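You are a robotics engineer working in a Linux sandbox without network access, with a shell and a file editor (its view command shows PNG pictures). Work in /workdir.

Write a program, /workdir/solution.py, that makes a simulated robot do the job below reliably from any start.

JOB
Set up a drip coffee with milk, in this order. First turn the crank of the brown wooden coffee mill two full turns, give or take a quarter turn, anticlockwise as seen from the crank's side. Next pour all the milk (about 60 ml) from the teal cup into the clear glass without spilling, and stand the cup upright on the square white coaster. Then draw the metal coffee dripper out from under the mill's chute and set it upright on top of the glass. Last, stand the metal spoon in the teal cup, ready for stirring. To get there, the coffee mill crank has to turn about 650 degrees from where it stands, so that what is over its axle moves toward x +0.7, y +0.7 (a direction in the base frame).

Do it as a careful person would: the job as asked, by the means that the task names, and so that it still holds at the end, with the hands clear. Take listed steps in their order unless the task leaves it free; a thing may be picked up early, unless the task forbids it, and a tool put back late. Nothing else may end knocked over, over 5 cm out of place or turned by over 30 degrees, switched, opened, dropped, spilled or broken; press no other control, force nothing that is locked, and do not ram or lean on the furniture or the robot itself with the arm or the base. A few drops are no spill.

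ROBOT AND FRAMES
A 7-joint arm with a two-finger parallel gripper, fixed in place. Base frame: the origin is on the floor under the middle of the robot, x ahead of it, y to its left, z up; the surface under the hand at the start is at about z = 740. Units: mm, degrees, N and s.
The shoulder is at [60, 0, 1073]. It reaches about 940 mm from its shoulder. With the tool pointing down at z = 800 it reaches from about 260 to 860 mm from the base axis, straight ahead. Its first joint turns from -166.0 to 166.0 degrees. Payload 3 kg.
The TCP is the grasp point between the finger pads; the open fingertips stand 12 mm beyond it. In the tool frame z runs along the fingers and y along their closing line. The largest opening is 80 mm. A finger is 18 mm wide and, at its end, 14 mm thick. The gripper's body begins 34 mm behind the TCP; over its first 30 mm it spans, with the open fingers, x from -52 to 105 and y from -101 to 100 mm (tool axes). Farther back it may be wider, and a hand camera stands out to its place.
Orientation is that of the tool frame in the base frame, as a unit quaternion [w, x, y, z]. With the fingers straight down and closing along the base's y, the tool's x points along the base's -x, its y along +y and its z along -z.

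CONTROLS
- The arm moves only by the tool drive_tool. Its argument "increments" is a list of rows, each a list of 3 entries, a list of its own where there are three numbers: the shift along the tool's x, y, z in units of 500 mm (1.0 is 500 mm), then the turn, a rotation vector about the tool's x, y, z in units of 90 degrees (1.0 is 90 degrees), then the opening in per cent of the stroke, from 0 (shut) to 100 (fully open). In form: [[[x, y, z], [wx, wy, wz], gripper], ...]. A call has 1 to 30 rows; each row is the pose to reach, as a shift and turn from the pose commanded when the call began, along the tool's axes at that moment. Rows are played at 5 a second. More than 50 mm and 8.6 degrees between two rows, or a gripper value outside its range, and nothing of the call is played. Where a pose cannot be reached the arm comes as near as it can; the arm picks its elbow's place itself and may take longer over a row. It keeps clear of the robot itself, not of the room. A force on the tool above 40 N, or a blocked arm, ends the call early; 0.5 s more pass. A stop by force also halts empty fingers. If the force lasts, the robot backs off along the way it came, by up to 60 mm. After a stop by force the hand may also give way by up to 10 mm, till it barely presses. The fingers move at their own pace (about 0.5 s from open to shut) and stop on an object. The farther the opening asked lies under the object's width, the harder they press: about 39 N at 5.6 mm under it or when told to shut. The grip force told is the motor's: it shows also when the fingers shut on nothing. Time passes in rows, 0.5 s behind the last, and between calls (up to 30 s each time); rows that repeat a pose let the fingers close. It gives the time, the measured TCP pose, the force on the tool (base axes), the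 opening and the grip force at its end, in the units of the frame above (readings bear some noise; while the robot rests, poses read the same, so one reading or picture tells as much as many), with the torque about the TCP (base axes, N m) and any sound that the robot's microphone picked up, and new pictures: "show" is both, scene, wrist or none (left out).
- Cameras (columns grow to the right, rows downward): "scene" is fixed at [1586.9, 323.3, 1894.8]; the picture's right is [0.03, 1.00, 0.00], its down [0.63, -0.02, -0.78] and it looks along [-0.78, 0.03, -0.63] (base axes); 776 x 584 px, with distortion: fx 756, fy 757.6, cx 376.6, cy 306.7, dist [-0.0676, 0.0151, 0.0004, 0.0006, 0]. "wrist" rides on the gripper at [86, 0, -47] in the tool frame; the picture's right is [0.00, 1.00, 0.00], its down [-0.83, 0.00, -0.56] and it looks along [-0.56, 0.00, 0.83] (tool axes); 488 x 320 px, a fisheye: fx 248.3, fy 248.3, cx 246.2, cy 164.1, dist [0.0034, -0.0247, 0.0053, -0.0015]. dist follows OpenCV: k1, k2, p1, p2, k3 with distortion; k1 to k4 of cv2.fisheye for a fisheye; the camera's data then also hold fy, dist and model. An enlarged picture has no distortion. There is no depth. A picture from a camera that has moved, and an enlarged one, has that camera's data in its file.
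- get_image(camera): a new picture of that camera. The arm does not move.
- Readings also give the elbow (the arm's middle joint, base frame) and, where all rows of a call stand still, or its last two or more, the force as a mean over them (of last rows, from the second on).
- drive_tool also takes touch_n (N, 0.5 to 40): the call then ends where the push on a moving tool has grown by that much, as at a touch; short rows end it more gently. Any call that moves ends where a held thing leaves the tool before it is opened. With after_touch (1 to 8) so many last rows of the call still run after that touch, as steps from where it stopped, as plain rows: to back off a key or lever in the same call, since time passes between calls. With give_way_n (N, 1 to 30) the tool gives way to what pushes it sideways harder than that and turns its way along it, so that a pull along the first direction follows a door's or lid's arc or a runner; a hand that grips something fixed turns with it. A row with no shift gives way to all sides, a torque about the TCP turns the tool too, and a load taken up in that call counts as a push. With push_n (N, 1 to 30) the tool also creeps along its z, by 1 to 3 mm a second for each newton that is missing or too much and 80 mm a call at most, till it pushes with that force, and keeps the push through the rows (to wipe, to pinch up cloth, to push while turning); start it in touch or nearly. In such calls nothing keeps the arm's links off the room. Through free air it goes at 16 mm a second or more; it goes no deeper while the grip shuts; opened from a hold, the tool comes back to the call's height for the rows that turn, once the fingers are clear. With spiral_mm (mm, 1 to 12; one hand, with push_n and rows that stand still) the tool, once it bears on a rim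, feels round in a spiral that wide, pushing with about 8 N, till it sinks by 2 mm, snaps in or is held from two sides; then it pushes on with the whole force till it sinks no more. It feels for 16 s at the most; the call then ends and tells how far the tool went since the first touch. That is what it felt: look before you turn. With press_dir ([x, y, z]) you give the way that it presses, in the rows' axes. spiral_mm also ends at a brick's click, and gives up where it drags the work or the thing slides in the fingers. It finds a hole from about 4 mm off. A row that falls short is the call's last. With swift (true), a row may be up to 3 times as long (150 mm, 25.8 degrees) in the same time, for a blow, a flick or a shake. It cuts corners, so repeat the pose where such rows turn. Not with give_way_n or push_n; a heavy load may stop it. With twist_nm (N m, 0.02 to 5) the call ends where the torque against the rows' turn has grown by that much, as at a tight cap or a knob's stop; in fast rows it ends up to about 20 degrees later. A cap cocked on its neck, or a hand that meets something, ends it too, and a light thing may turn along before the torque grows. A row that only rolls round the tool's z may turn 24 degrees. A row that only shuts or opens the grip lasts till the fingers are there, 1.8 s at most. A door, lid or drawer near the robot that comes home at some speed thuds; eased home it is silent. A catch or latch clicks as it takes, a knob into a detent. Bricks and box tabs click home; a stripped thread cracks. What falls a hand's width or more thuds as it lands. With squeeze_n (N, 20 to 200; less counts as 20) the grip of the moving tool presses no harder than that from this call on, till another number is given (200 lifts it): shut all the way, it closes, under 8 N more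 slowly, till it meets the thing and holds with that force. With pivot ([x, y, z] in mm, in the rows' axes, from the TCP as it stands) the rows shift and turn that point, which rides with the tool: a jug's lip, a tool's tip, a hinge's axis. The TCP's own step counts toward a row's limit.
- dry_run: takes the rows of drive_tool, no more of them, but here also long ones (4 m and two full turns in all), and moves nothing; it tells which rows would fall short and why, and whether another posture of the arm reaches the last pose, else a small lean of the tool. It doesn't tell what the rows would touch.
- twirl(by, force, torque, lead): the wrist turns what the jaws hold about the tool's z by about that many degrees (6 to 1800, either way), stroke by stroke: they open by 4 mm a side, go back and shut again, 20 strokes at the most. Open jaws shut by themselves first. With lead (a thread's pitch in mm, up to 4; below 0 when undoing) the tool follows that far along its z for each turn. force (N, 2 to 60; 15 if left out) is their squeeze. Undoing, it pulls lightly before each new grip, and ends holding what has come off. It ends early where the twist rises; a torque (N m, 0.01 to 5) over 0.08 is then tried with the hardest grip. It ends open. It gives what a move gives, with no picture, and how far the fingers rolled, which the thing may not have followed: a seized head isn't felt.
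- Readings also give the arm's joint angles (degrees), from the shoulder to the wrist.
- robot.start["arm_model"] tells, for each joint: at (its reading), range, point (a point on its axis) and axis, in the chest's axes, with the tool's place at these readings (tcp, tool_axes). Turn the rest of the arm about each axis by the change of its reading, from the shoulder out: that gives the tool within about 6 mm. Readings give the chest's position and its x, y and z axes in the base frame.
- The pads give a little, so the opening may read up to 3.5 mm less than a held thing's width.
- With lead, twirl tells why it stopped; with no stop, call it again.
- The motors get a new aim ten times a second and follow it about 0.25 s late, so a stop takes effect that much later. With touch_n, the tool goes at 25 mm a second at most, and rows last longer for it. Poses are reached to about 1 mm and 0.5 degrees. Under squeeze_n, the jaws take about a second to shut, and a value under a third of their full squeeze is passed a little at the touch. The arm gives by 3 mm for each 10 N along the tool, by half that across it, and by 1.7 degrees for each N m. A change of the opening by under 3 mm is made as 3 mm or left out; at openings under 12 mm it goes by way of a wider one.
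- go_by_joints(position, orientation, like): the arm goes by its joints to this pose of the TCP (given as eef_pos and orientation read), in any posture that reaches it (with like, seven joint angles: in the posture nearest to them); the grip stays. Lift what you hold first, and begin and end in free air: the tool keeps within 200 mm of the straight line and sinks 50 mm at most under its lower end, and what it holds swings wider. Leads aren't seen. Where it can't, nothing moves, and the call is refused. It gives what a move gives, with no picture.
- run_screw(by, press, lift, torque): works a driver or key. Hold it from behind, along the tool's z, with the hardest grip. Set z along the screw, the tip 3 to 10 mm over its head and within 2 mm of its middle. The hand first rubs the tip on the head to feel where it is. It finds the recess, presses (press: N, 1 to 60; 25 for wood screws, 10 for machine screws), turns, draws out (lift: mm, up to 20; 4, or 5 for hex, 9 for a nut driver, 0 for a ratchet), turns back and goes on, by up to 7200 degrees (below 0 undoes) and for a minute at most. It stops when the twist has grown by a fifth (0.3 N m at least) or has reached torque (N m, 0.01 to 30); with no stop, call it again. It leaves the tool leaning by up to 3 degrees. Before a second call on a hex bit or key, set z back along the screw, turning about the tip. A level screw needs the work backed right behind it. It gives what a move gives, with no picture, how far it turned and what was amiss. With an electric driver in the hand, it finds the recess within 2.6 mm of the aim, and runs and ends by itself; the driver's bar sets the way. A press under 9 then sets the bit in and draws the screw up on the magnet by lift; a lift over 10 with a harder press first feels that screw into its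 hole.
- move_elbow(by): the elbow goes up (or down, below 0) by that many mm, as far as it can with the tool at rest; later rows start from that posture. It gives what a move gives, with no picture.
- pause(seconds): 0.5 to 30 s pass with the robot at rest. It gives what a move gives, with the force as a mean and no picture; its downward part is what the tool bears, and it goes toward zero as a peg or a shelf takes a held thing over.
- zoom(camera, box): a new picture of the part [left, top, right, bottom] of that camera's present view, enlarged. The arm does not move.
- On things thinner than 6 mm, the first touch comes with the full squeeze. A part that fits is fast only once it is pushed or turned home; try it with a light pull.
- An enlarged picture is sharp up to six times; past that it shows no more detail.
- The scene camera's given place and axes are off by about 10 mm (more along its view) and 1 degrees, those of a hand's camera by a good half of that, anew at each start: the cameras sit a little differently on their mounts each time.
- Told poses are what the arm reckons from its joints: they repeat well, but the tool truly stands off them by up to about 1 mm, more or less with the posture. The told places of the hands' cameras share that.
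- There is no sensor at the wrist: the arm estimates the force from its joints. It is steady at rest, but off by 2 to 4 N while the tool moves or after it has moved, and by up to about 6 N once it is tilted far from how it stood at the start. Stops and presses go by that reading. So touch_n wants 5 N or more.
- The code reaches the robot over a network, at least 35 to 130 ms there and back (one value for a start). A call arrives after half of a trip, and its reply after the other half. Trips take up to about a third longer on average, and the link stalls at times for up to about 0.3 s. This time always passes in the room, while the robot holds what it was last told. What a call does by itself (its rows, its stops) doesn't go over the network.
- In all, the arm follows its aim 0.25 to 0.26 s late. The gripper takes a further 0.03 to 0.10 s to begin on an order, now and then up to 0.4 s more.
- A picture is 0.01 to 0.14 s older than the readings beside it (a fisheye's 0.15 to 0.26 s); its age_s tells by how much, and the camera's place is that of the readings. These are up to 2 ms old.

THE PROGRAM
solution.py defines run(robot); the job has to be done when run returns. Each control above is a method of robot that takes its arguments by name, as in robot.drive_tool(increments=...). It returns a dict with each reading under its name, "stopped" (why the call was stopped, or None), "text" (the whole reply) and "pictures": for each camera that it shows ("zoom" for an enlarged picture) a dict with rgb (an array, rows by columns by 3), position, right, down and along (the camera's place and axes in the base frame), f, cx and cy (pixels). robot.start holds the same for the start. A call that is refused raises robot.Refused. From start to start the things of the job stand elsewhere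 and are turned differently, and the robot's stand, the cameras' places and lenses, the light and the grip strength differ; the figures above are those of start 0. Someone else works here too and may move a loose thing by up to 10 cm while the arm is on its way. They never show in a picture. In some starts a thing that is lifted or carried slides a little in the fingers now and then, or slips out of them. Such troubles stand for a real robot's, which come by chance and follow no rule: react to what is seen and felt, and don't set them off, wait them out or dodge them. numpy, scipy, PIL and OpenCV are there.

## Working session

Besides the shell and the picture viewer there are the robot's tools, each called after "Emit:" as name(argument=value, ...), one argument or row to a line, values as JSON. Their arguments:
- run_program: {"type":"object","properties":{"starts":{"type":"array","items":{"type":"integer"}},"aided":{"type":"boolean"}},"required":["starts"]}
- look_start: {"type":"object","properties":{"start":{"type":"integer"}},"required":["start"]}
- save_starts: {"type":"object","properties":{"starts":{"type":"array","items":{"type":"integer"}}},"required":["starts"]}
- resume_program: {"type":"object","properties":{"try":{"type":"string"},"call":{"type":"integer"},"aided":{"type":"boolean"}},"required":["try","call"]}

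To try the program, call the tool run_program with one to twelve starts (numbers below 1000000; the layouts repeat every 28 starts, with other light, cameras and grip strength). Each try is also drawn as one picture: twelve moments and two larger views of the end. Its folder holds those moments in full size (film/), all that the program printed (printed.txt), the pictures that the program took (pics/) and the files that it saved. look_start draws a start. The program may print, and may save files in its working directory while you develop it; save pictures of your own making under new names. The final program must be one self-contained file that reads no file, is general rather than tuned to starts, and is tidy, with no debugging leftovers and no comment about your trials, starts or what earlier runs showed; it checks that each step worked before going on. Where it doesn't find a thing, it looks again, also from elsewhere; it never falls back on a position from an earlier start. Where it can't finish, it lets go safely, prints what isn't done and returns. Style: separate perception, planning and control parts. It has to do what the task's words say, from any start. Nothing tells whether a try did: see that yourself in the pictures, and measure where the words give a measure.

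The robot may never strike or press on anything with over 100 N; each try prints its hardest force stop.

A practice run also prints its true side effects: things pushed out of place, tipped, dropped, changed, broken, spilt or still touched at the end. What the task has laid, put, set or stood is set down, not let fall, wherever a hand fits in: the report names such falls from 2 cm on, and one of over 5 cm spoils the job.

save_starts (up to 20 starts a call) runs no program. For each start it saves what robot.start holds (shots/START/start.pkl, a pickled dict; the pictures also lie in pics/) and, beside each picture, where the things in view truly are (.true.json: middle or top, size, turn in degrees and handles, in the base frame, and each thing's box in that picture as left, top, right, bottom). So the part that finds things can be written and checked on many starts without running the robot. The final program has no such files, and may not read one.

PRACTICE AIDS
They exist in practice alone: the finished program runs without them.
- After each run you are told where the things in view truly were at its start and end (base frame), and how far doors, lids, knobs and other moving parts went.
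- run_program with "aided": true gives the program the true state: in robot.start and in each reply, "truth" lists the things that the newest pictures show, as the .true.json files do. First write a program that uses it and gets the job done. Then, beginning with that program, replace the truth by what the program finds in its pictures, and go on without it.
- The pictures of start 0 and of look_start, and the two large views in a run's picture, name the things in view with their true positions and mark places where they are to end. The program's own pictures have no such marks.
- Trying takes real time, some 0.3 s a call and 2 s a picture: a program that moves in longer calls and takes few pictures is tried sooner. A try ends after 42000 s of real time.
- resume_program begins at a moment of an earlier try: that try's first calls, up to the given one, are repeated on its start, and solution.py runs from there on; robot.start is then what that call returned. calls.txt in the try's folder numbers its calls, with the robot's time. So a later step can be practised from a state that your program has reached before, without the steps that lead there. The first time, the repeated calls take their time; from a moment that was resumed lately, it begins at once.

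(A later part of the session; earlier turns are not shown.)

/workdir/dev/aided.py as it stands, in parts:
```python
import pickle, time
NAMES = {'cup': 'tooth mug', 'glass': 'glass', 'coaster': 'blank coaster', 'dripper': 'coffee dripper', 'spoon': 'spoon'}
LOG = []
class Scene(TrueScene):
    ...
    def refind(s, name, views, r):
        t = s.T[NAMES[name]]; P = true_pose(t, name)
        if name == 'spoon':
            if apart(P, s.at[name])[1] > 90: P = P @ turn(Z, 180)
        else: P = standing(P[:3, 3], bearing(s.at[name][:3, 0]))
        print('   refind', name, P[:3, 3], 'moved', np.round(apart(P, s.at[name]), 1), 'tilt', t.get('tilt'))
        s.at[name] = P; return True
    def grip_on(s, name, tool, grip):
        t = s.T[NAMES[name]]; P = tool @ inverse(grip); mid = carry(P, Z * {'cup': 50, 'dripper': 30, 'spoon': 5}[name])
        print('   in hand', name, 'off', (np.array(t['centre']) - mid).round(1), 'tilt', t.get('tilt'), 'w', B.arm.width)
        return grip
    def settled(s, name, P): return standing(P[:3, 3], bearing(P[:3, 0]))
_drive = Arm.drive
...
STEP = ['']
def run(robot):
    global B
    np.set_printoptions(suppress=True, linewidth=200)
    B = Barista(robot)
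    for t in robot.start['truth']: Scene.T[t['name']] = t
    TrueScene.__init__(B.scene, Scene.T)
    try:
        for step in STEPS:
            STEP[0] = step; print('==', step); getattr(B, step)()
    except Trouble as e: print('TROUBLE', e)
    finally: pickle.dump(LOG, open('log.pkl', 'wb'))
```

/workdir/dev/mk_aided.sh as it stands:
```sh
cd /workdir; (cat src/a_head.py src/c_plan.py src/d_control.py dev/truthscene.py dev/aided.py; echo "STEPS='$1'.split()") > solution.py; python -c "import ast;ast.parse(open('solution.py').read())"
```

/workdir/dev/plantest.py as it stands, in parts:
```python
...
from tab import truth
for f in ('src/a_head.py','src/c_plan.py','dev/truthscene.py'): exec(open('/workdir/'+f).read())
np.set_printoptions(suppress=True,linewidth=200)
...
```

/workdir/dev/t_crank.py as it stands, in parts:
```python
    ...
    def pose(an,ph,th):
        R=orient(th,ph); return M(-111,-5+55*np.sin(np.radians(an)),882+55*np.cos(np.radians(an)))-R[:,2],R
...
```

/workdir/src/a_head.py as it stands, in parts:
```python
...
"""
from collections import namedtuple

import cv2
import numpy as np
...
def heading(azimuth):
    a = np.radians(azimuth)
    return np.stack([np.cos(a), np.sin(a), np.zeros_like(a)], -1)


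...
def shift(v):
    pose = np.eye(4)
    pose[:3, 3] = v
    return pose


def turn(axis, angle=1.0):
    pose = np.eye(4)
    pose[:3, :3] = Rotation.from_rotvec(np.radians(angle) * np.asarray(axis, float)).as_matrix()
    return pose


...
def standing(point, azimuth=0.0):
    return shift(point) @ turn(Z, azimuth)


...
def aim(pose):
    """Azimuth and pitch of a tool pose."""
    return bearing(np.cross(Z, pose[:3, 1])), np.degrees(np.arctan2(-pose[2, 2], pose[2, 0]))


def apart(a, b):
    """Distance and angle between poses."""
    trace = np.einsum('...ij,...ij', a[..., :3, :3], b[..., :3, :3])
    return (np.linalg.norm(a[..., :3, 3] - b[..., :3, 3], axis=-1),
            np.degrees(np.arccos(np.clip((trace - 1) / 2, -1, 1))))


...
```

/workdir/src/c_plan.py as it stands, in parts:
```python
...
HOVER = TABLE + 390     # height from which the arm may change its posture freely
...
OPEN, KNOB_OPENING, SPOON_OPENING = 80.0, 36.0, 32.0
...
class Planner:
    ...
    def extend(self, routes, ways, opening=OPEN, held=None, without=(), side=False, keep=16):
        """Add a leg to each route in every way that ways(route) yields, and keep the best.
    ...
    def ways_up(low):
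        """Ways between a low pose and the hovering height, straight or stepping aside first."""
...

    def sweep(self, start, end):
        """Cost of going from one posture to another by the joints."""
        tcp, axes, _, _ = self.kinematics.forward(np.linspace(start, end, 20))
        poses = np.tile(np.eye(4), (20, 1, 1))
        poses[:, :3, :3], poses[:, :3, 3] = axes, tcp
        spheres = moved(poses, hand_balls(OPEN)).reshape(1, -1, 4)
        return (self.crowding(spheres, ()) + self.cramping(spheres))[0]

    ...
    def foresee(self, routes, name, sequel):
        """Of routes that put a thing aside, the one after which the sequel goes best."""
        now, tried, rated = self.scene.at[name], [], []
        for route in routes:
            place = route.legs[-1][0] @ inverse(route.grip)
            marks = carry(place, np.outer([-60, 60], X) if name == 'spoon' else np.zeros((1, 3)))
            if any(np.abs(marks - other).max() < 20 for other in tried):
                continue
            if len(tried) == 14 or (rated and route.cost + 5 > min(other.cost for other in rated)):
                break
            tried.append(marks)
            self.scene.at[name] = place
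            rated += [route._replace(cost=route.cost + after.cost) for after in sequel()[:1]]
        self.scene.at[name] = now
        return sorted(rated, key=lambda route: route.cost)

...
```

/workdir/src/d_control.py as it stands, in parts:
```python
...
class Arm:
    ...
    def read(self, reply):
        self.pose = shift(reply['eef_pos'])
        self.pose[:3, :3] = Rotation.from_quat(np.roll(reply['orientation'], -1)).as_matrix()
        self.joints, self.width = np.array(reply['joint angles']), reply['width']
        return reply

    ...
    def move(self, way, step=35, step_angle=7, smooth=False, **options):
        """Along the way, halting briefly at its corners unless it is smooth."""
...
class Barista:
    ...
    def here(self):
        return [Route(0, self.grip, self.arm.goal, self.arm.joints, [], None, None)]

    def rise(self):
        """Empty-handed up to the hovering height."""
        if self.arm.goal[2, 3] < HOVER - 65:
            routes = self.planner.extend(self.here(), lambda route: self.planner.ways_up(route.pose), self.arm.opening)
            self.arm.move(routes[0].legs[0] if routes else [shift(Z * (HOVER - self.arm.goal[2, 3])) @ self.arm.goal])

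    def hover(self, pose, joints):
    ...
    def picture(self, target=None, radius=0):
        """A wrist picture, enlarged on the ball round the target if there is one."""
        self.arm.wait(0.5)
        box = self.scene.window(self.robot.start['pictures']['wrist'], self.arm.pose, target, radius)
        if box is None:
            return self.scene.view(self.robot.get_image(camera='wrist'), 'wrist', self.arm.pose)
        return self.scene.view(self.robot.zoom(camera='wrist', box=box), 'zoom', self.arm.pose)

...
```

View /workdir/pics/a.png

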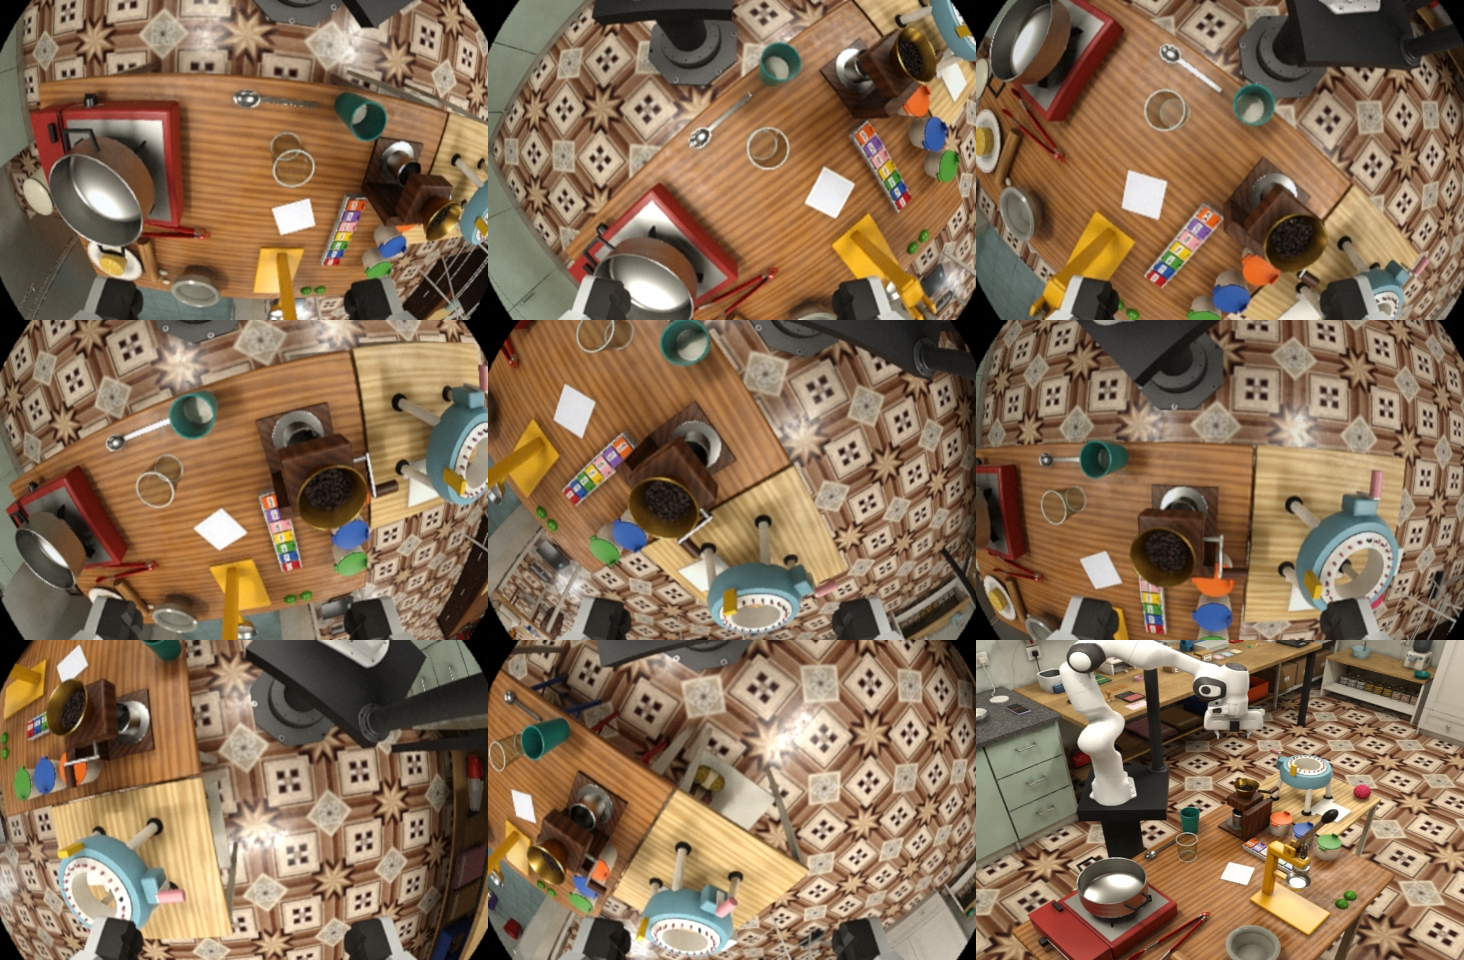

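```bash
cd /workdir && python - <<'E'
import re
p=open('src/c_plan.py').read()
p=p.replace('''    def sweep(self, start, end):
''','''    def rise(self, routes, opening):
        """From wherever the empty hand is to the hovering height, in many more ways."""
        def ways(route):
            yield from self.ways_up(route.pose)
            pitch = aim(route.pose)[1]
            for first, swing, steeper in product((30, 120), (0, -50, 50), {0, np.clip(pitch, 60, 120) - pitch}):
                for aside in [0 * Z, *(130 * heading(np.arange(0, 360, 45)))]:
                    spot = route.pose[:3, 3] * [1, 1, 0] + aside + Z * max(HOVER - 50, route.pose[2, 3])
                    above = standing(spot, swing) @ shift(-route.pose[:3, 3]) @ route.pose @ turn(Y, -steeper)
                    yield [route.pose, shift(first * Z) @ route.pose, above], 0.5 + abs(swing) / 80 + any(aside)
        return self.extend(routes, ways, opening, side=True, keep=1)

    def sweep(self, start, end):
''')
p=p.replace('''            rated += [route._replace(cost=route.cost + after.cost) for after in sequel()[:1]]
''','''            rated += [route._replace(cost=risen.cost + after.cost) for risen in self.rise([route], OPEN) for after in sequel()[:1]]
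''')
open('src/c_plan.py','w').write(p)
h=open('src/a_head.py').read()
h=h.replace('from collections import namedtuple\n','from collections import namedtuple\nfrom itertools import product\n')
open('src/a_head.py','w').write(h)
d=open('src/d_control.py').read()
d=d.replace('''            routes = self.planner.extend(self.here(), lambda route: self.planner.ways_up(route.pose), self.arm.opening)
            self.arm.move(routes[0].legs[0] if routes else [shift(Z * (HOVER - self.arm.goal[2, 3])) @ self.arm.goal])
''','''            self.arm.move(self.planner.first(self.planner.rise(self.here(), self.arm.opening), 'rise').side[0])
''')
open('src/d_control.py','w').write(d)
a=open('dev/aided.py').read()
a=a.replace("import pickle, time\n","""import pickle, time, builtins
_F = open('dev.txt', 'w')
def print(*a):
    builtins.print(*a, file=_F, flush=True)
    s = ' '.join(map(str, a))
    if 'TROUBLE' in s or ('STOP' in s and 'as was asked' not in s) or 'NOTE' in s: builtins.print(s[:260])
""")
a=a.replace("""        s.at[name] = P; return True""","""        if apart(P, s.at[name])[0] > 12: print('NOTE moved', STEP[0], name, s.at[name][:3, 3].round(), P[:3, 3], len(LOG))
        s.at[name] = P; return True""")
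a=a.replace("""        return grip
""","""        if np.linalg.norm(np.array(t['centre']) - mid) > 6 or t.get('tilt', 0) > 6: print('NOTE in hand', STEP[0], name, (np.array(t['centre']) - mid).round(1), t.get('tilt'), B.arm.width, len(LOG))
        return grip
""")
a=a.replace("""            STEP[0] = step; print('==', step); getattr(B, step)()
    except Trouble as e: print('TROUBLE', e)
""","""            STEP[0] = step; print('==', step)
            for k in range(3):
                try: getattr(B, step)(); break
                except Trouble as e:
                    print('TROUBLE', step, e, B.held, B.arm.pose[:3, 3], B.arm.width)
                    B.picture()
                    if B.held or k == 2: raise
    except Trouble as e: pass
""")
open('dev/aided.py','w').write(a)
E
cat dev/plantest.py
```

```text
import sys,time,pickle; sys.path.insert(0,'/workdir')
from tab import truth
for f in ('src/a_head.py','src/c_plan.py','dev/truthscene.py'): exec(open('/workdir/'+f).read())
np.set_printoptions(suppress=True,linewidth=200)
def desc(P,sc):
    L=inverse(sc.at['mill'])@P
    return '(%d,%d,%d|az%d p%d)'%(*L[:3,3],wrap(bearing(np.cross(Z,L[:3,1]))-90),np.degrees(np.arctan2(-L[2,2],L[2,0])))
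def show(tag,r,sc,t0):
    print('  %-7s cost %.1f %.1fs'%(tag,r.cost,time.time()-t0),'in',desc(r.side[0][-1],sc) if r.side else '',r.side[1].round().astype(int) if r.side else '','->',' '.join(desc(l[-1],sc) for l in r.legs),r.joints.round().astype(int),' '.join(trace)); trace.clear()
_ext=Planner.extend
def ext(self,*a,**k):
    r=_ext(self,*a,**k); trace.append('%d:%.1f'%(len(r),r[0].cost if r else -1)); return r
Planner.extend=ext; trace=[]; THR=12

def attempt(tag,f):
    t0=time.time(); rs=f()
    if not rs: print('  ',tag,'FAIL',trace); trace.clear(); return None
    show(tag,rs[0],sc,t0); return rs[0]
for s in map(int,sys.argv[2:]):
    d=pickle.load(open(f'/workdir/shots/{s}/start.pkl','rb')); sc=TrueScene(truth(s)); sc.at['crank']=crank_pose(sc.at['mill'],35)
    pl=Planner(Kinematics(d),sc); print(s,end='')
    if 'c' in sys.argv[1]:
        r=attempt('cup',lambda: pl.tip_cup(pl.bring_cup_to_glass(pl.lift(pl.take_round('cup'),'cup'))))
        if r:
            q=r.joints[None]
            for P in resample(np.array([r.legs[-1][::-1]+[r.legs[-2][-1]]]),20,6)[0]: q,_,_=pl.kinematics.follow(P[None],q)
            r=Route(0,r.grip,r.legs[-2][-1],q[0],[],None)
            attempt('coast',lambda: pl.set_down(pl.bring([r],'cup',sc.top('coaster'),(30,115)),'cup',sc.top('coaster'),'coaster'))
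    sc.at['cup']=sc.at['coaster']@shift(4*Z)
    if 'd' in sys.argv[1]:
        r=attempt('draw',lambda: pl.draw_out(pl.take_sheltered_dripper()))
        if r:
            sc.at['dripper']=r.legs[-1][0]@inverse(r.grip)
            attempt('drip',lambda: pl.set_down(pl.bring(pl.lift(pl.take_round('dripper'),'dripper'),'dripper',sc.top('glass'),(30,)),'dripper',sc.top('glass'),'glass'))
    sc.at['dripper']=sc.at['glass']@shift(95*Z)
    if 's' in sys.argv[1]:
        f=lambda: pl.stand_spoon(pl.bring_spoon(pl.lift(pl.take_spoon_by_end(),'spoon')))
        r=attempt('spoon',f)
        if r is None or r.cost>THR:
            r=attempt('park',lambda: pl.park_spoon(pl.lift(pl.take_spoon_anyhow(),'spoon')))
            if r: sc.at['spoon']=r.legs[-1][0]@inverse(r.grip); print('     spoon at',(inverse(sc.at['mill'])@sc.at['spoon'])[:2,3].round(),round(bearing((inverse(sc.at['mill'])@sc.at['spoon'])[:3,0]))); attempt('spoon2',f)
```

```bash
cd /workdir && sed -i 's/r=Route(0,r.grip,r.legs\[-2\]\[-1\],q\[0\],\[\],None)/r=Route(0,r.grip,r.legs[-2][-1],q[0],[],None,None)/' dev/plantest.py && python dev/plantest.py d 1 4 0 2>&1 | cut -c1-330; sh dev/mk_aided.sh "survey grind pour stand_cup cap_glass stand_spoon"
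```

```text
1  draw    cost 18.6 13.3s in (-79,-60,390|az-45 p5) [ -7 -25  17 155 -76  88 -49] -> (-1,-26,77|az-10 p5) (-64,-127,77|az-30 p5) (-89,-170,74|az-30 p5) [  2  32  23 156 -82  96   7] 15:4.1 8:4.5 120:9.6 120:11.5 1:12.4 3:5.6 2:7.1 5:40.6 7:40.7 6:40.8 1:12.6 3:3.0 3:6.3 0:-1.0 0:-1.0 0:-1.0 1:12.9 10:2.1 6:2.4 2:8.0 4:8.2 4:8.2
  drip    cost 5.1 2.2s in (-107,-131,390|az-76 p59) [ -1 -32   3 141 -24  88 -53] -> (-62,-120,70|az-76 p52) (207,52,170|az139 p52) (136,-31,162|az139 p52) (156,-8,194|az139 p52) [-35  11 -29 126  17  81  11] 17:1.4 17:1.4 8:4.9 14:5.0 13:5.1
4  draw    cost 31.0 10.5s in (-29,-65,390|az-70 p5) [ -2 -28   8 158 -63 107 -46] -> (-4,-25,77|az-30 p5) (-66,-125,77|az-50 p5) (-105,-157,74|az-50 p5) [  7  32  19 153 -62  92   7] 15:9.0 8:10.3 120:16.7 120:20.0 0:-1.0 0:-1.0 1:21.9 7:3.6 2:7.2 0:-1.0 0:-1.0 0:-1.0 1:22.3 9:1.9 9:2.6 20:8.5 16:8.6 16:8.7 0:-1.0 1:23.1 6:2.4 
  drip    cost 8.7 2.0s in (-108,-126,390|az-82 p52) [ -2 -40   6 147 -25  97 -49] -> (-62,-120,70|az-82 p52) (104,161,170|az-68 p52) (207,200,162|az-68 p52) (178,189,194|az-68 p52) [-29  13 -29 130 -59  29 -72] 9:1.9 9:2.6 20:8.5 16:8.6 16:8.7
0  draw    cost 10.2 3.7s in (0,-73,390|az0 p5) [  81  -27   -4  156 -131   46  -38] -> (0,-27,77|az0 p5) (146,-33,77|az-20 p5) (129,-80,74|az-20 p5) [  79   29   -3  154 -129   86    4] 24:1.1 8:1.2 120:3.8 118:5.6 1:6.6 15:2.1 13:2.8 32:3.4 16:3.4 14:3.6
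  drip    cost 3.6 2.4s in (177,-37,390|az66 p66) [ 48 -19  -6 134  24  59  99] -> (150,-25,70|az66 p66) (368,-64,170|az67 p66) (267,-22,162|az67 p66) (286,-29,200|az67 p66) [ 45   2 -15 139  37  43  69] 15:2.1 13:2.8 32:3.4 16:3.4 14:3.6
```

Emit:
run_program(
  starts=[32,2,3,5,7,10],
  aided=true,
)

```text
start 32: the program ran to its end; ended at 382 s after 224 calls; force stops 0; side effects: none; picture: runs/013_start32/film.png
truly, at the start (base frame, mm): coffee mill crank middle [418.0, -205.0, 897.0], turned to 70.0 degrees (shut 0.0, open 360.0); tooth mug middle [94.0, -542.0, 790.0], turned 143.0 degrees; glass middle [323.0, -535.0, 788.0], turned -138.0 degrees; blank coaster middle [209.0, -383.0, 742.0], turned -11.0 degrees; coffee dripper middle [318.0, -233.0, 782.0], turned -135.0 degrees; spoon middle [35.0, -375.0, 745.0], turned -135.0 degrees; noodle pot middle [-78.0, -686.0, 880.0], turned -45.0 degrees; camping stove middle [-109.0, -718.0, 790.0], turned -135.0 degrees; camping stove knob middle [-219.0, -630.0, 776.0], turned to 0.0 degrees (shut 0.0, open 160.0); camping stove can cover middle [-198.0, -798.0, 820.0], turned to -0.0 degrees (shut 0.0, open 110.0); tongs middle [95.0, -810.0, 755.0], turned -135.0 degrees; coffee mill hopper middle [329.0, -244.0, 930.0], turned to 0.0 degrees (shut 0.0, open 5.0)
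truly, at the end (base frame, mm): coffee mill crank middle [408.0, -192.0, 919.0], turned to 750.9 degrees (shut 0.0, open 360.0); tooth mug middle [210.0, -381.0, 794.0], turned -9.0 degrees; glass middle [323.0, -535.0, 788.0], turned -138.0 degrees; blank coaster middle [209.0, -383.0, 742.0], turned -11.0 degrees; coffee dripper middle [324.0, -535.0, 865.0], turned -146.0 degrees; spoon middle [14.0, -455.0, 745.0], turned -150.0 degrees; vitamin tablet middle [345.0, -373.0, 746.0], turned 135.0 degrees; sunday lid middle [347.0, -371.0, 764.0], turned to -0.0 degrees (shut 0.0, open 95.0); coffee mill middle [333.0, -245.0, 822.0], turned -136.0 degrees; saturday lid middle [372.0, -395.0, 764.0], turned to -0.0 degrees (shut 0.0, open 95.0); coffee mill hopper middle [331.0, -243.0, 930.0], turned to 0.0 degrees (shut 0.0, open 5.0); pill box middle [417.0, -445.0, 750.0], turned 135.0 degrees; thursday lid middle [420.0, -443.0, 764.0], turned to -0.0 degrees (shut 0.0, open 95.0); camping stove middle [-109.0, -718.0, 790.0], turned -135.0 degrees; noodle pot middle [-78.0, -686.0, 880.0], turned -45.0 degrees; vitamin tablet middle [441.0, -469.0, 746.0], turned 135.0 degrees
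truly, parts that move: coffee mill crank turns from 0 (shut) to 360 (open) degrees: 70 at the start, 70 to 750.9 on the way, 750.9 at the end; camping stove knob turns from 0 (shut) to 160 (open) degrees: 0 at the start, 0 to 0 on the way, 0 at the end; camping stove can cover turns from 0 (shut) to 110 (open) degrees: -0 at the start, -0 to -0 on the way, -0 at the end; coffee mill hopper turns from 0 (shut) to 5 (open) degrees: 0 at the start, 0 to 0 on the way, 0 at the end; lime press lever turns from 0 (shut) to 63 (open) degrees: -0 at the start, -0 to -0 on the way, -0 at the end; lime press ram slides from 0 (shut) to 49 (open) mm: -0 at the start, -0 to -0 on the way, -0 at the end; saturday lid turns from 0 (shut) to 95 (open) degrees: -0 at the start, -0 to -0 on the way, -0 at the end; sunday lid turns from 0 (shut) to 95 (open) degrees: -0 at the start, -0 to -0 on the way, -0 at the end
TROUBLE stand_spoon the fingers missed the spoon None [  68.  -342.   754.2] 0.0
TROUBLE stand_spoon no clear way to rise None [  68.  -342.   754.2] 0.0
TROUBLE stand_spoon no clear way to rise None [  68.  -342.   754.2] 0.0

start 2: the program ran to its end; ended at 432 s after 250 calls; force stops 0; side effects: none; picture: runs/013_start2/film.png
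truly, at the start (base frame, mm): coffee mill crank middle [311.0, 595.0, 897.0], turned to 70.0 degrees (shut 0.0, open 360.0); tooth mug middle [679.0, 251.0, 790.0], turned 137.0 degrees; glass middle [552.0, 428.0, 788.0], turned 32.0 degrees; blank coaster middle [737.0, 391.0, 742.0], turned -39.0 degrees; coffee dripper middle [339.0, 495.0, 782.0], turned -45.0 degrees; spoon middle [481.0, 212.0, 745.0], turned -45.0 degrees; noodle pot middle [792.0, 99.0, 880.0], turned 45.0 degrees; camping stove knob middle [736.0, -42.0, 776.0], turned to 0.0 degrees (shut 0.0, open 160.0)
truly, at the end (base frame, mm): coffee mill crank middle [297.0, 584.0, 919.0], turned to 749.9 degrees (shut 0.0, open 360.0); tooth mug middle [741.0, 388.0, 794.0], turned 158.0 degrees; glass middle [552.0, 428.0, 788.0], turned 32.0 degrees; blank coaster middle [737.0, 391.0, 742.0], turned -39.0 degrees; coffee dripper middle [552.0, 428.0, 865.0], turned -77.0 degrees; spoon middle [752.0, 376.0, 816.0], turned 131.0 degrees; lime press lever middle [797.0, 628.0, 1127.0], turned to -0.0 degrees (shut 0.0, open 63.0); lime press ram middle [785.0, 615.0, 974.0], slid to -0.0 (shut 0.0, open 49.0); noodle pot middle [792.0, 99.0, 880.0], turned 45.0 degrees; lime press middle [778.0, 608.0, 883.0], turned 135.0 degrees; coffee mill hopper middle [349.0, 508.0, 930.0], turned to 0.0 degrees (shut 0.0, open 5.0); camping stove middle [824.0, 68.0, 790.0], turned -45.0 degrees
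truly, parts that move: coffee mill crank turns from 0 (shut) to 360 (open) degrees: 70 at the start, 70 to 749.9 on the way, 749.9 at the end; camping stove knob turns from 0 (shut) to 160 (open) degrees: 0 at the start, 0 to 0 on the way, 0 at the end; coffee mill hopper turns from 0 (shut) to 5 (open) degrees: 0 at the start, 0 to 0 on the way, 0 at the end; knitting machine crank turns from 0 (shut) to 360 (open) degrees: 0 at the start, 0 to 0 on the way, 0 at the end; sugar pot lid turns from 0 (shut) to 100 (open) degrees: -0 at the start, -0 to -0 on the way, -0 at the end; knitting machine needle ring turns from 0 (shut) to 360 (open) degrees: 0 at the start, 0 to 0 on the way, 0 at the end; knitting machine needle twenty slides from 0 (shut) to 24 (open) mm: -0 at the start, -0 to -0 on the way, -0 at the end; knitting machine needle nineteen slides from 0 (shut) to 24 (open) mm: -0 at the start, -0 to -0 on the way, -0 at the end

start 3: the program ran to its end; ended at 381 s after 233 calls; force stops 0; side effects: none; picture: runs/013_start3/film.png
truly, at the start (base frame, mm): coffee mill crank middle [346.0, 489.0, 897.0], turned to 70.0 degrees (shut 0.0, open 360.0); tooth mug middle [682.0, 152.0, 790.0], turned -104.0 degrees; glass middle [591.0, 259.0, 788.0], turned 106.0 degrees; blank coaster middle [703.0, 311.0, 742.0], turned 71.0 degrees; coffee dripper middle [375.0, 389.0, 782.0], turned -45.0 degrees; spoon middle [516.0, 106.0, 745.0], turned -45.0 degrees
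truly, at the end (base frame, mm): coffee mill crank middle [333.0, 478.0, 919.0], turned to 749.4 degrees (shut 0.0, open 360.0); tooth mug middle [704.0, 312.0, 794.0], turned -89.0 degrees; glass middle [591.0, 259.0, 788.0], turned 106.0 degrees; blank coaster middle [703.0, 311.0, 742.0], turned 71.0 degrees; coffee dripper middle [591.0, 259.0, 865.0], turned -53.0 degrees; spoon middle [692.0, 325.0, 816.0], turned -45.0 degrees; lime press lever middle [833.0, 522.0, 1127.0], turned to -0.0 degrees (shut 0.0, open 63.0); lime press ram middle [820.0, 509.0, 974.0], slid to -0.0 (shut 0.0, open 49.0); coffee mill hopper middle [385.0, 402.0, 930.0], turned to 0.0 degrees (shut 0.0, open 5.0); lime press middle [813.0, 502.0, 883.0], turned 135.0 degrees; noodle pot middle [827.0, -7.0, 880.0], turned 45.0 degrees; sunday lid middle [512.0, 418.0, 764.0], turned to -0.0 degrees (shut 0.0, open 95.0); coffee mill middle [387.0, 403.0, 822.0], turned -46.0 degrees; saturday lid middle [536.0, 442.0, 764.0], turned to -0.0 degrees (shut 0.0, open 95.0)
truly, parts that move: coffee mill crank turns from 0 (shut) to 360 (open) degrees: 70 at the start, 70 to 749.4 on the way, 749.4 at the end; coffee mill hopper turns from 0 (shut) to 5 (open) degrees: 0 at the start, 0 to 0 on the way, 0 at the end; sunday lid turns from 0 (shut) to 95 (open) degrees: -0 at the start, -0 to -0 on the way, -0 at the end; sugar pot lid turns from 0 (shut) to 100 (open) degrees: -0 at the start, -0 to -0 on the way, -0 at the end; saturday lid turns from 0 (shut) to 95 (open) degrees: -0 at the start, -0 to -0 on the way, -0 at the end; lime press lever turns from 0 (shut) to 63 (open) degrees: -0 at the start, -0 to -0 on the way, -0 at the end; knitting machine needle nine slides from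 0 (shut) to 24 (open) mm: -0 at the start, -0 to -0 on the way, -0 at the end; knitting machine needle three slides from 0 (shut) to 24 (open) mm: -0 at the start, -0 to -0 on the way, -0 at the end

start 5: the program ran to its end; ended at 299 s after 188 calls; force stops 0; side effects: none; picture: runs/013_start5/film.png
truly, at the start (base frame, mm): coffee mill crank middle [311.0, 524.0, 897.0], turned to 70.0 degrees (shut 0.0, open 360.0); tooth mug middle [727.0, 239.0, 790.0], turned -88.0 degrees; glass middle [463.0, 272.0, 788.0], turned -16.0 degrees; blank coaster middle [639.0, 388.0, 742.0], turned -113.0 degrees; coffee dripper middle [339.0, 424.0, 782.0], turned -45.0 degrees; spoon middle [481.0, 141.0, 745.0], turned -45.0 degrees; noodle pot middle [792.0, 28.0, 880.0], turned 45.0 degrees; camping stove knob middle [736.0, -113.0, 776.0], turned to 0.0 degrees (shut 0.0, open 160.0)
truly, at the end (base frame, mm): coffee mill crank middle [298.0, 514.0, 919.0], turned to 750.6 degrees (shut 0.0, open 360.0); tooth mug middle [639.0, 392.0, 794.0], turned 70.0 degrees; glass middle [463.0, 272.0, 788.0], turned -16.0 degrees; blank coaster middle [639.0, 388.0, 742.0], turned -113.0 degrees; coffee dripper middle [362.0, 284.0, 770.0], turned -52.0 degrees; spoon middle [481.0, 141.0, 745.0], turned -45.0 degrees; coffee mill hopper middle [349.0, 437.0, 930.0], turned to 0.0 degrees (shut 0.0, open 5.0); coffee mill middle [351.0, 439.0, 822.0], turned -46.0 degrees; sunday lid middle [477.0, 453.0, 764.0], turned to -0.0 degrees (shut 0.0, open 95.0); saturday lid middle [501.0, 478.0, 764.0], turned to -0.0 degrees (shut 0.0, open 95.0); sugar pot lid middle [380.0, 567.0, 807.0], turned to -0.0 degrees (shut 0.0, open 100.0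); friday lid middle [525.0, 502.0, 764.0], turned to -0.0 degrees (shut 0.0, open 95.0); sugar pot middle [382.0, 566.0, 771.0], turned -135.0 degrees; thursday lid middle [549.0, 526.0, 764.0], turned to -0.0 degrees (shut 0.0, open 95.0); pill box middle [552.0, 523.0, 750.0], turned -135.0 degrees; vitamin tablet middle [552.0, 523.0, 746.0], turned -135.0 degrees
truly, parts that move: coffee mill crank turns from 0 (shut) to 360 (open) degrees: 70 at the start, 70 to 750.6 on the way, 750.6 at the end; camping stove knob turns from 0 (shut) to 160 (open) degrees: 0 at the start, 0 to 0 on the way, 0 at the end; coffee mill hopper turns from 0 (shut) to 5 (open) degrees: 0 at the start, 0 to 0 on the way, 0 at the end; lime press lever turns from 0 (shut) to 63 (open) degrees: -0 at the start, -0 to -0 on the way, -0 at the end; sunday lid turns from 0 (shut) to 95 (open) degrees: -0 at the start, -0 to -0 on the way, -0 at the end; knitting machine needle five slides from 0 (shut) to 24 (open) mm: -0 at the start, -0 to -0 on the way, -0 at the end; knitting machine needle six slides from 0 (shut) to 24 (open) mm: -0 at the start, -0 to -0 on the way, -0 at the end; knitting machine needle four slides from 0 (shut) to 24 (open) mm: -0 at the start, -0 to -0 on the way, -0 at the end
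   STOP stopped in row 4: the held thing left the tool; the commanded pose is now the measured one [363.6 278.9 893.3] wanted [404.8 175.1 910. ] [ 59.  -3. -12. 154. 128.  12.  38.]
TROUBLE cap_glass stopped in row 4: the held thing left the tool; the commanded pose is now the measured one dripper [363.6 278.9 893.3] 0.0

start 7: the program ran to its end; ended at 386 s after 233 calls; force stops 0; side effects: none; picture: runs/013_start7/film.png
truly, at the start (base frame, mm): coffee mill crank middle [169.0, 595.0, 897.0], turned to 70.0 degrees (shut 0.0, open 360.0); tooth mug middle [466.0, 303.0, 790.0], turned 133.0 degrees; glass middle [283.0, 378.0, 788.0], turned -72.0 degrees; blank coaster middle [566.0, 421.0, 742.0], turned -30.0 degrees; coffee dripper middle [198.0, 495.0, 782.0], turned -45.0 degrees; spoon middle [339.0, 212.0, 745.0], turned -45.0 degrees; coffee mill hopper middle [209.0, 506.0, 930.0], turned to 0.0 degrees (shut 0.0, open 5.0); coffee mill middle [210.0, 507.0, 822.0], turned -45.0 degrees; noodle pot middle [651.0, 99.0, 880.0], turned 45.0 degrees; sunday lid middle [336.0, 524.0, 764.0], turned to -0.0 degrees (shut 0.0, open 95.0); saturday lid middle [360.0, 548.0, 764.0], turned to -0.0 degrees (shut 0.0, open 95.0); lime press lever middle [656.0, 628.0, 1127.0], turned to -0.0 degrees (shut 0.0, open 63.0); lime press ram middle [643.0, 615.0, 974.0], slid to -0.0 (shut 0.0, open 49.0)
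truly, at the end (base frame, mm): coffee mill crank middle [157.0, 585.0, 919.0], turned to 749.7 degrees (shut 0.0, open 360.0); tooth mug middle [562.0, 424.0, 794.0], turned 177.0 degrees; glass middle [283.0, 378.0, 788.0], turned -72.0 degrees; blank coaster middle [566.0, 421.0, 742.0], turned -30.0 degrees; coffee dripper middle [283.0, 379.0, 865.0], turned -30.0 degrees; spoon middle [547.0, 433.0, 816.0], turned -29.0 degrees; lime press lever middle [656.0, 628.0, 1127.0], turned to -0.0 degrees (shut 0.0, open 63.0); lime press ram middle [643.0, 615.0, 974.0], slid to -0.0 (shut 0.0, open 49.0); lime press middle [636.0, 608.0, 883.0], turned 135.0 degrees; noodle pot middle [651.0, 99.0, 880.0], turned 45.0 degrees; coffee mill hopper middle [208.0, 508.0, 930.0], turned to 0.0 degrees (shut 0.0, open 5.0)
truly, parts that move: coffee mill crank turns from 0 (shut) to 360 (open) degrees: 70 at the start, 69.8 to 749.7 on the way, 749.7 at the end; coffee mill hopper turns from 0 (shut) to 5 (open) degrees: 0 at the start, 0 to 0 on the way, 0 at the end; sunday lid turns from 0 (shut) to 95 (open) degrees: -0 at the start, -0 to -0 on the way, -0 at the end; saturday lid turns from 0 (shut) to 95 (open) degrees: -0 at the start, -0 to -0 on the way, -0 at the end; lime press lever turns from 0 (shut) to 63 (open) degrees: -0 at the start, -0 to -0 on the way, -0 at the end; lime press ram slides from 0 (shut) to 49 (open) mm: -0 at the start, -0 to -0 on the way, -0 at the end; sugar pot lid turns from 0 (shut) to 100 (open) degrees: -0 at the start, -0 to -0 on the way, -0 at the end; knitting machine needle six slides from 0 (shut) to 24 (open) mm: -0 at the start, -0 to -0 on the way, -0 at the end

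start 10: the program ran to its end; ended at 333 s after 210 calls; force stops 0; side effects: none; picture: runs/013_start10/film.png
truly, at the start (base frame, mm): coffee mill crank middle [205.0, 489.0, 897.0], turned to 70.0 degrees (shut 0.0, open 360.0); tooth mug middle [498.0, 310.0, 790.0], turned -69.0 degrees; glass middle [346.0, 301.0, 788.0], turned 145.0 degrees; blank coaster middle [561.0, 178.0, 742.0], turned -145.0 degrees; coffee dripper middle [233.0, 389.0, 782.0], turned -45.0 degrees; spoon middle [375.0, 106.0, 745.0], turned -45.0 degrees; knitting machine needle six middle [94.0, 601.0, 915.0], slid to -0.0 (shut 0.0, open 24.0); knitting machine needle seven middle [106.0, 613.0, 915.0], slid to -0.0 (shut 0.0, open 24.0); knitting machine needle five middle [78.0, 592.0, 915.0], slid to -0.0 (shut 0.0, open 24.0); knitting machine needle eight middle [115.0, 629.0, 915.0], slid to -0.0 (shut 0.0, open 24.0); knitting machine needle four middle [61.0, 589.0, 915.0], slid to -0.0 (shut 0.0, open 24.0); knitting machine needle nine middle [118.0, 646.0, 915.0], slid to -0.0 (shut 0.0, open 24.0); coffee mill hopper middle [244.0, 400.0, 930.0], turned to 0.0 degrees (shut 0.0, open 5.0); knitting machine needle three middle [43.0, 590.0, 915.0], slid to -0.0 (shut 0.0, open 24.0); knitting machine needle ten middle [117.0, 664.0, 915.0], slid to -0.0 (shut 0.0, open 24.0); knitting machine needle two middle [27.0, 596.0, 915.0], slid to -0.0 (shut 0.0, open 24.0)
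truly, at the end (base frame, mm): coffee mill crank middle [191.0, 478.0, 919.0], turned to 749.8 degrees (shut 0.0, open 360.0); tooth mug middle [563.0, 177.0, 794.0], turned 135.0 degrees; glass middle [346.0, 301.0, 788.0], turned 145.0 degrees; blank coaster middle [561.0, 178.0, 742.0], turned -145.0 degrees; coffee dripper middle [346.0, 302.0, 865.0], turned -92.0 degrees; spoon middle [375.0, 106.0, 745.0], turned -45.0 degrees; coffee mill hopper middle [243.0, 402.0, 930.0], turned to 0.0 degrees (shut 0.0, open 5.0); coffee mill middle [245.0, 404.0, 822.0], turned -46.0 degrees; lime press lever middle [691.0, 522.0, 1127.0], turned to -0.0 degrees (shut 0.0, open 63.0)
truly, parts that move: coffee mill crank turns from 0 (shut) to 360 (open) degrees: 70 at the start, 70 to 749.8 on the way, 749.8 at the end; knitting machine needle six slides from 0 (shut) to 24 (open) mm: -0 at the start, -0 to -0 on the way, -0 at the end; knitting machine needle seven slides from 0 (shut) to 24 (open) mm: -0 at the start, -0 to -0 on the way, -0 at the end; knitting machine needle five slides from 0 (shut) to 24 (open) mm: -0 at the start, -0 to -0 on the way, -0 at the end; knitting machine needle eight slides from 0 (shut) to 24 (open) mm: -0 at the start, -0 to -0 on the way, -0 at the end; knitting machine needle four slides from 0 (shut) to 24 (open) mm: -0 at the start, -0 to -0 on the way, -0 at the end; knitting machine needle nine slides from 0 (shut) to 24 (open) mm: -0 at the start, -0 to -0 on the way, -0 at the end; coffee mill hopper turns from 0 (shut) to 5 (open) degrees: 0 at the start, 0 to 0 on the way, 0 at the end
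TROUBLE stand_spoon there is no place to look from None [ 335.6  270.7 1209.4] 79.8
TROUBLE stand_spoon there is no place to look from None [ 335.6  270.7 1209.4] 79.8
TROUBLE stand_spoon there is no place to look from None [ 335.6  270.7 1209.4] 79.8
```

```bash
cd /workdir && tail -12 runs/013_start32/dev.txt | cut -c1-250; echo; grep -h "in hand" runs/013_start*/dev.txt | cut -c1-100; tail -12 runs/013_start5/dev.txt | cut -c1-250; cat runs/013_start5/printed.txt | tail -5 | cut -c1-600; grep -h plan runs/013_start{2,3,7}/dev.txt | awk '{print}' | cut -c1-70 | grep take
```

```text
   in hand dripper off [ 0.7  0.4 -0.1] tilt 0 w 62.4
 plan set the dripper down cost 0.2 aim [-114.   52.] [-29.  13. -29. 130. -59.  29. -72.]
   STOP stopped in row 12: the force on the tool changed by as much as was asked; the commanded pose now lies on the row's line, as far along as the tool got [ 324.8 -532.6  880.1] wanted [ 324.2 -532.3  872. ] [-32.  24. -30. 126. -62.  22. -68.]
 plan rise cost 0.2 aim [-114.   52.] [-29.  13. -29. 130. -60.  29. -71.]
   refind dripper [ 324. -535.  835.] moved [0.6 0. ] tilt 0
== stand_spoon
   refind spoon [  35. -375.  740.] moved [0. 0.] tilt 0
 plan take the spoon cost 7.6 aim [-114.  165.] [ -86.   37.   -0.  103.   29.  111. -162.]
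   refind spoon [  35. -375.  740.] moved [0. 0.] tilt 0
TROUBLE stand_spoon the fingers missed the spoon None [  68.  -342.   754.2] 0.0
TROUBLE stand_spoon no clear way to rise None [  68.  -342.   754.2] 0.0
TROUBLE stand_spoon no clear way to rise None [  68.  -342.   754.2] 0.0

   in hand cup off [-0.1 -0.2  0.4] tilt 0 w 68.0
   in hand cup off [-1.9 -0.7  0.3] tilt 1 w 67.0
   in hand cup off [ 1.7 -1.9  0.1] tilt 1 w 67.0
   in hand dripper off [-0.3  1.3  0.5] tilt 1 w 61.8
   in hand cup off [ 0.7 -0.5 -0.3] tilt 0 w 67.7
   in hand cup off [ 0.5 -0.5 -0. ] tilt 0 w 67.7
   in hand cup off [ 0.6  0.1 -0. ] tilt 1 w 67.7
   in hand dripper off [-0.1 -0.  -0.1] tilt 0 w 64.3
   in hand spoon off [-0.  -0.4  0.2] tilt 0 w 10.2
   in hand cup off [ 0.5 -0.9  1. ] tilt 1 w 67.0
   in hand cup off [ 0.6 -1.4  0.7] tilt 1 w 66.7
   in hand cup off [ 1.7 -0.9  0.6] tilt 1 w 66.7
   in hand dripper off [-0.1  0.   0.6] tilt 0 w 64.2
   in hand spoon off [-0.5  0.6 -5.1] tilt 4 w 9.9
   in hand cup off [ 0.5 -0.1 -0.1] tilt 0 w 67.8
   in hand cup off [ 0.2 -0.7 -0.3] tilt 0 w 67.5
   in hand cup off [ 1.2  1.6 -0.1] tilt 0 w 67.5
   in hand dripper off [ 0.7  0.4 -0.1] tilt 0 w 62.4
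   in hand cup off [-0.4 -0.3 -0.2] tilt 0 w 68.2
   in hand cup off [-1.8 -3.  -0.2] tilt 1 w 65.5
   in hand cup off [-0.6  3.9  0.2] tilt 1 w 65.5
   in hand cup off [ 0.3 -0.2 -0.2] tilt 0 w 65.6
   in hand cup off [ 0.5  0.2 -0.1] tilt 0 w 65.6
   in hand cup off [-0.1 -0.4  0.4] tilt 0 w 65.6
   in hand dripper off [-0.2  0.   0. ] tilt 0 w 63.2
   in hand spoon off [ 0.1 -0.3 -0.1] tilt 0 w 9.9
   refind cup [639. 392. 744.] moved [3.7 0. ] tilt 0
== cap_glass
 plan take the dripper cost 12.2 aim [14.  5.] [  72.   29.    5.  162. -117.   92.    8.]
   refind dripper [339. 427. 752.] moved [3. 0.] tilt 0
 plan draw the dripper out cost 10.2 aim [14.  5.] [  69.   29.    8.  162. -118.   93.    7.]
   STOP stopped in row 11: the force on the tool changed by as much as was asked; the commanded pose now lies on the row's line, as far along as the tool got [352.3 279.1 794.9] wanted [351.9 279.2 787. ] [  65.   33.    2.  156. -127.   92.    7.]
 plan take the dripper cost 4.0 aim [59. 52.] [ 53.  -5. -16. 151.  98.  12.  63.]
 plan rise cost 1.6 aim [14.  5.] [  68.   29.    8.  162. -118.   94.    8.]
   refind dripper [365. 282. 740.] moved [4.3 0. ] tilt 0
 plan bring the dripper to the glass cost 1.3 aim [59. 52.] [ 57.  -5. -20. 151.  98.  12.  63.]
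   STOP stopped in row 4: the held thing left the tool; the commanded pose is now the measured one [363.6 278.9 893.3] wanted [404.8 175.1 910. ] [ 59.  -3. -12. 154. 128.  12.  38.]
TROUBLE cap_glass stopped in row 4: the held thing left the tool; the commanded pose is now the measured one dripper [363.6 278.9 893.3] 0.0
   STOP stopped in row 4: the held thing left the tool; the commanded pose is now the measured one [363.6 278.9 893.3] wanted [404.8 175.1 910. ] [ 59.  -3. -12. 154. 128.  12.  38.]
TROUBLE cap_glass stopped in row 4: the held thing left the tool; the commanded pose is now the measured one dripper [363.6 278.9 893.3] 0.0
 plan take the knob cost 10.6 aim [-45.  58.] [ 84.  31.  -7. 107. -68
 plan take the cup cost 5.5 aim [-61. 172.] [ -15.   62.   50.   97.  
 plan take the dripper cost 8.6 aim [24.  5.] [  87.   34.  -24.  150.
 plan take the dripper cost 1.6 aim [91. 52.] [ 40.  19.  -6. 119.  64
 plan take the spoon cost 12.0 aim [-60.  52.] [ 40.  21.   2. 134. -5
 plan take the spoon cost 7.3 aim [130. 129.] [ 55.  55. -27.  62. -19
 plan take the knob cost 12.8 aim [-45.  58.] [ 78.  19.  -8. 126. -79
 plan take the cup cost 4.5 aim [-49. 157.] [ -22.   51.   40.   96.  
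 plan take the dripper cost 12.2 aim [14.  5.] [  80.   33.  -25.  155
 plan take the dripper cost 2.2 aim [76. 52.] [ 25.  11.  -6. 130.  67
 plan take the spoon cost 2.1 aim [-44. 129.] [   4.   57.   21.   55.
 plan take the knob cost 9.9 aim [-45.  58.] [ 93.  30.  -1. 108. -62.
 plan take the cup cost 9.5 aim [-104.  160.] [  29.    7.   17.  158.
 plan take the dripper cost 13.2 aim [44.  5.] [ 100.   29.   13.  159
 plan take the dripper cost 4.5 aim [34. 52.] [  71.  -13.  -14.  160.
 plan take the spoon cost 6.0 aim [-30. 153.] [  16.   59.   13.   60.
```

```bash
cd /workdir && python - <<'E'
import pickle,cv2,numpy as np
A=pickle.load(open('runs/013_start32/log.pkl','rb'));B=pickle.load(open('runs/013_start5/log.pkl','rb'))
for L in (A,B):
  for e in L[-5:]: print(e['step'],e['tool'][:3,3],[ (e['truth'][n]['centre'],n in e['fresh']) for n in ('spoon','coffee dripper')])
ims=[cv2.resize(e['pic']['rgb'],(488,int(e['pic']['rgb'].shape[0])))[:320] for e in A[-4:-1]+B[-3:]]
cv2.imwrite('pics/a.png',np.vstack([np.hstack(ims[i:i+3]) for i in (0,3)])[...,::-1])
E
```

```text
stand_spoon [  21.7 -340.7 1083.7] [([35.0, -375.0, 745.0], True), ([324.0, -535.0, 865.0], True)]
stand_spoon [  69.4 -341.   824.2] [([35.0, -375.0, 745.0], True), ([324.0, -535.0, 865.0], True)]
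stand_spoon [  68.  -342.   754.2] [([14.0, -455.0, 745.0], True), ([324.0, -535.0, 865.0], True)]
stand_spoon [  68.  -342.   754.2] [([14.0, -455.0, 745.0], True), ([324.0, -535.0, 865.0], True)]
stand_spoon [  68.  -342.   754.2] [([14.0, -455.0, 745.0], True), ([324.0, -535.0, 865.0], True)]
stand_cup [ 543.6  373.6 1145.4] [([481.0, 141.0, 745.0], True), ([339.0, 427.0, 782.0], True)]
stand_cup [ 605.8  332.9 1153.9] [([481.0, 141.0, 745.0], True), ([339.0, 427.0, 782.0], True)]
cap_glass [290.5 390.8 811.2] [([481.0, 141.0, 745.0], True), ([339.0, 427.0, 782.0], True)]
cap_glass [338.6 237.8 843.4] [([481.0, 141.0, 745.0], True), ([365.0, 282.0, 770.0], True)]
cap_glass [363.7 279.  893.1] [([481.0, 141.0, 745.0], True), ([362.0, 284.0, 770.0], True)]
```

View /workdir/pics/a.png

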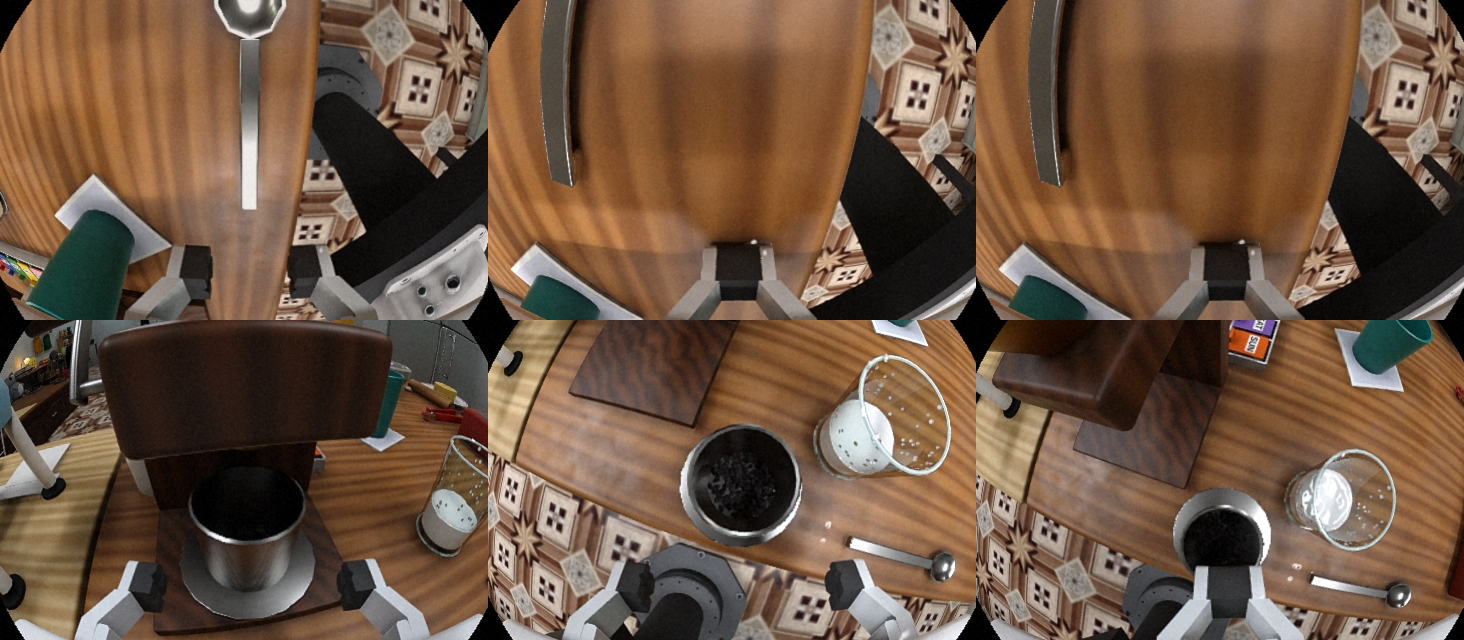

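```bash
cd /workdir && python - <<'E'
import pickle,cv2,numpy as np
A=pickle.load(open('runs/013_start32/log.pkl','rb'));B=pickle.load(open('runs/013_start2/log.pkl','rb'))
ims=[e['pic']['rgb'] for e in A[8:11]+B[12:15]]
cv2.imwrite('pics/a.png',np.vstack([np.hstack(ims[i:i+3]) for i in (0,3)])[...,::-1])
print({k:v for k,v in A[8]['pic'].items() if k!='rgb'})
E
```

```text
{'position': array([ 345.6,  -56.6, 1181. ]), 'right': array([0.9976, 0.0688, 0.    ]), 'down': array([ 0.0605, -0.878 ,  0.475 ]), 'along': array([ 0.0327, -0.4738, -0.88  ]), 'f': 555.5, 'cx': 244.4, 'cy': 245.4, 'age_s': 0.229}
```

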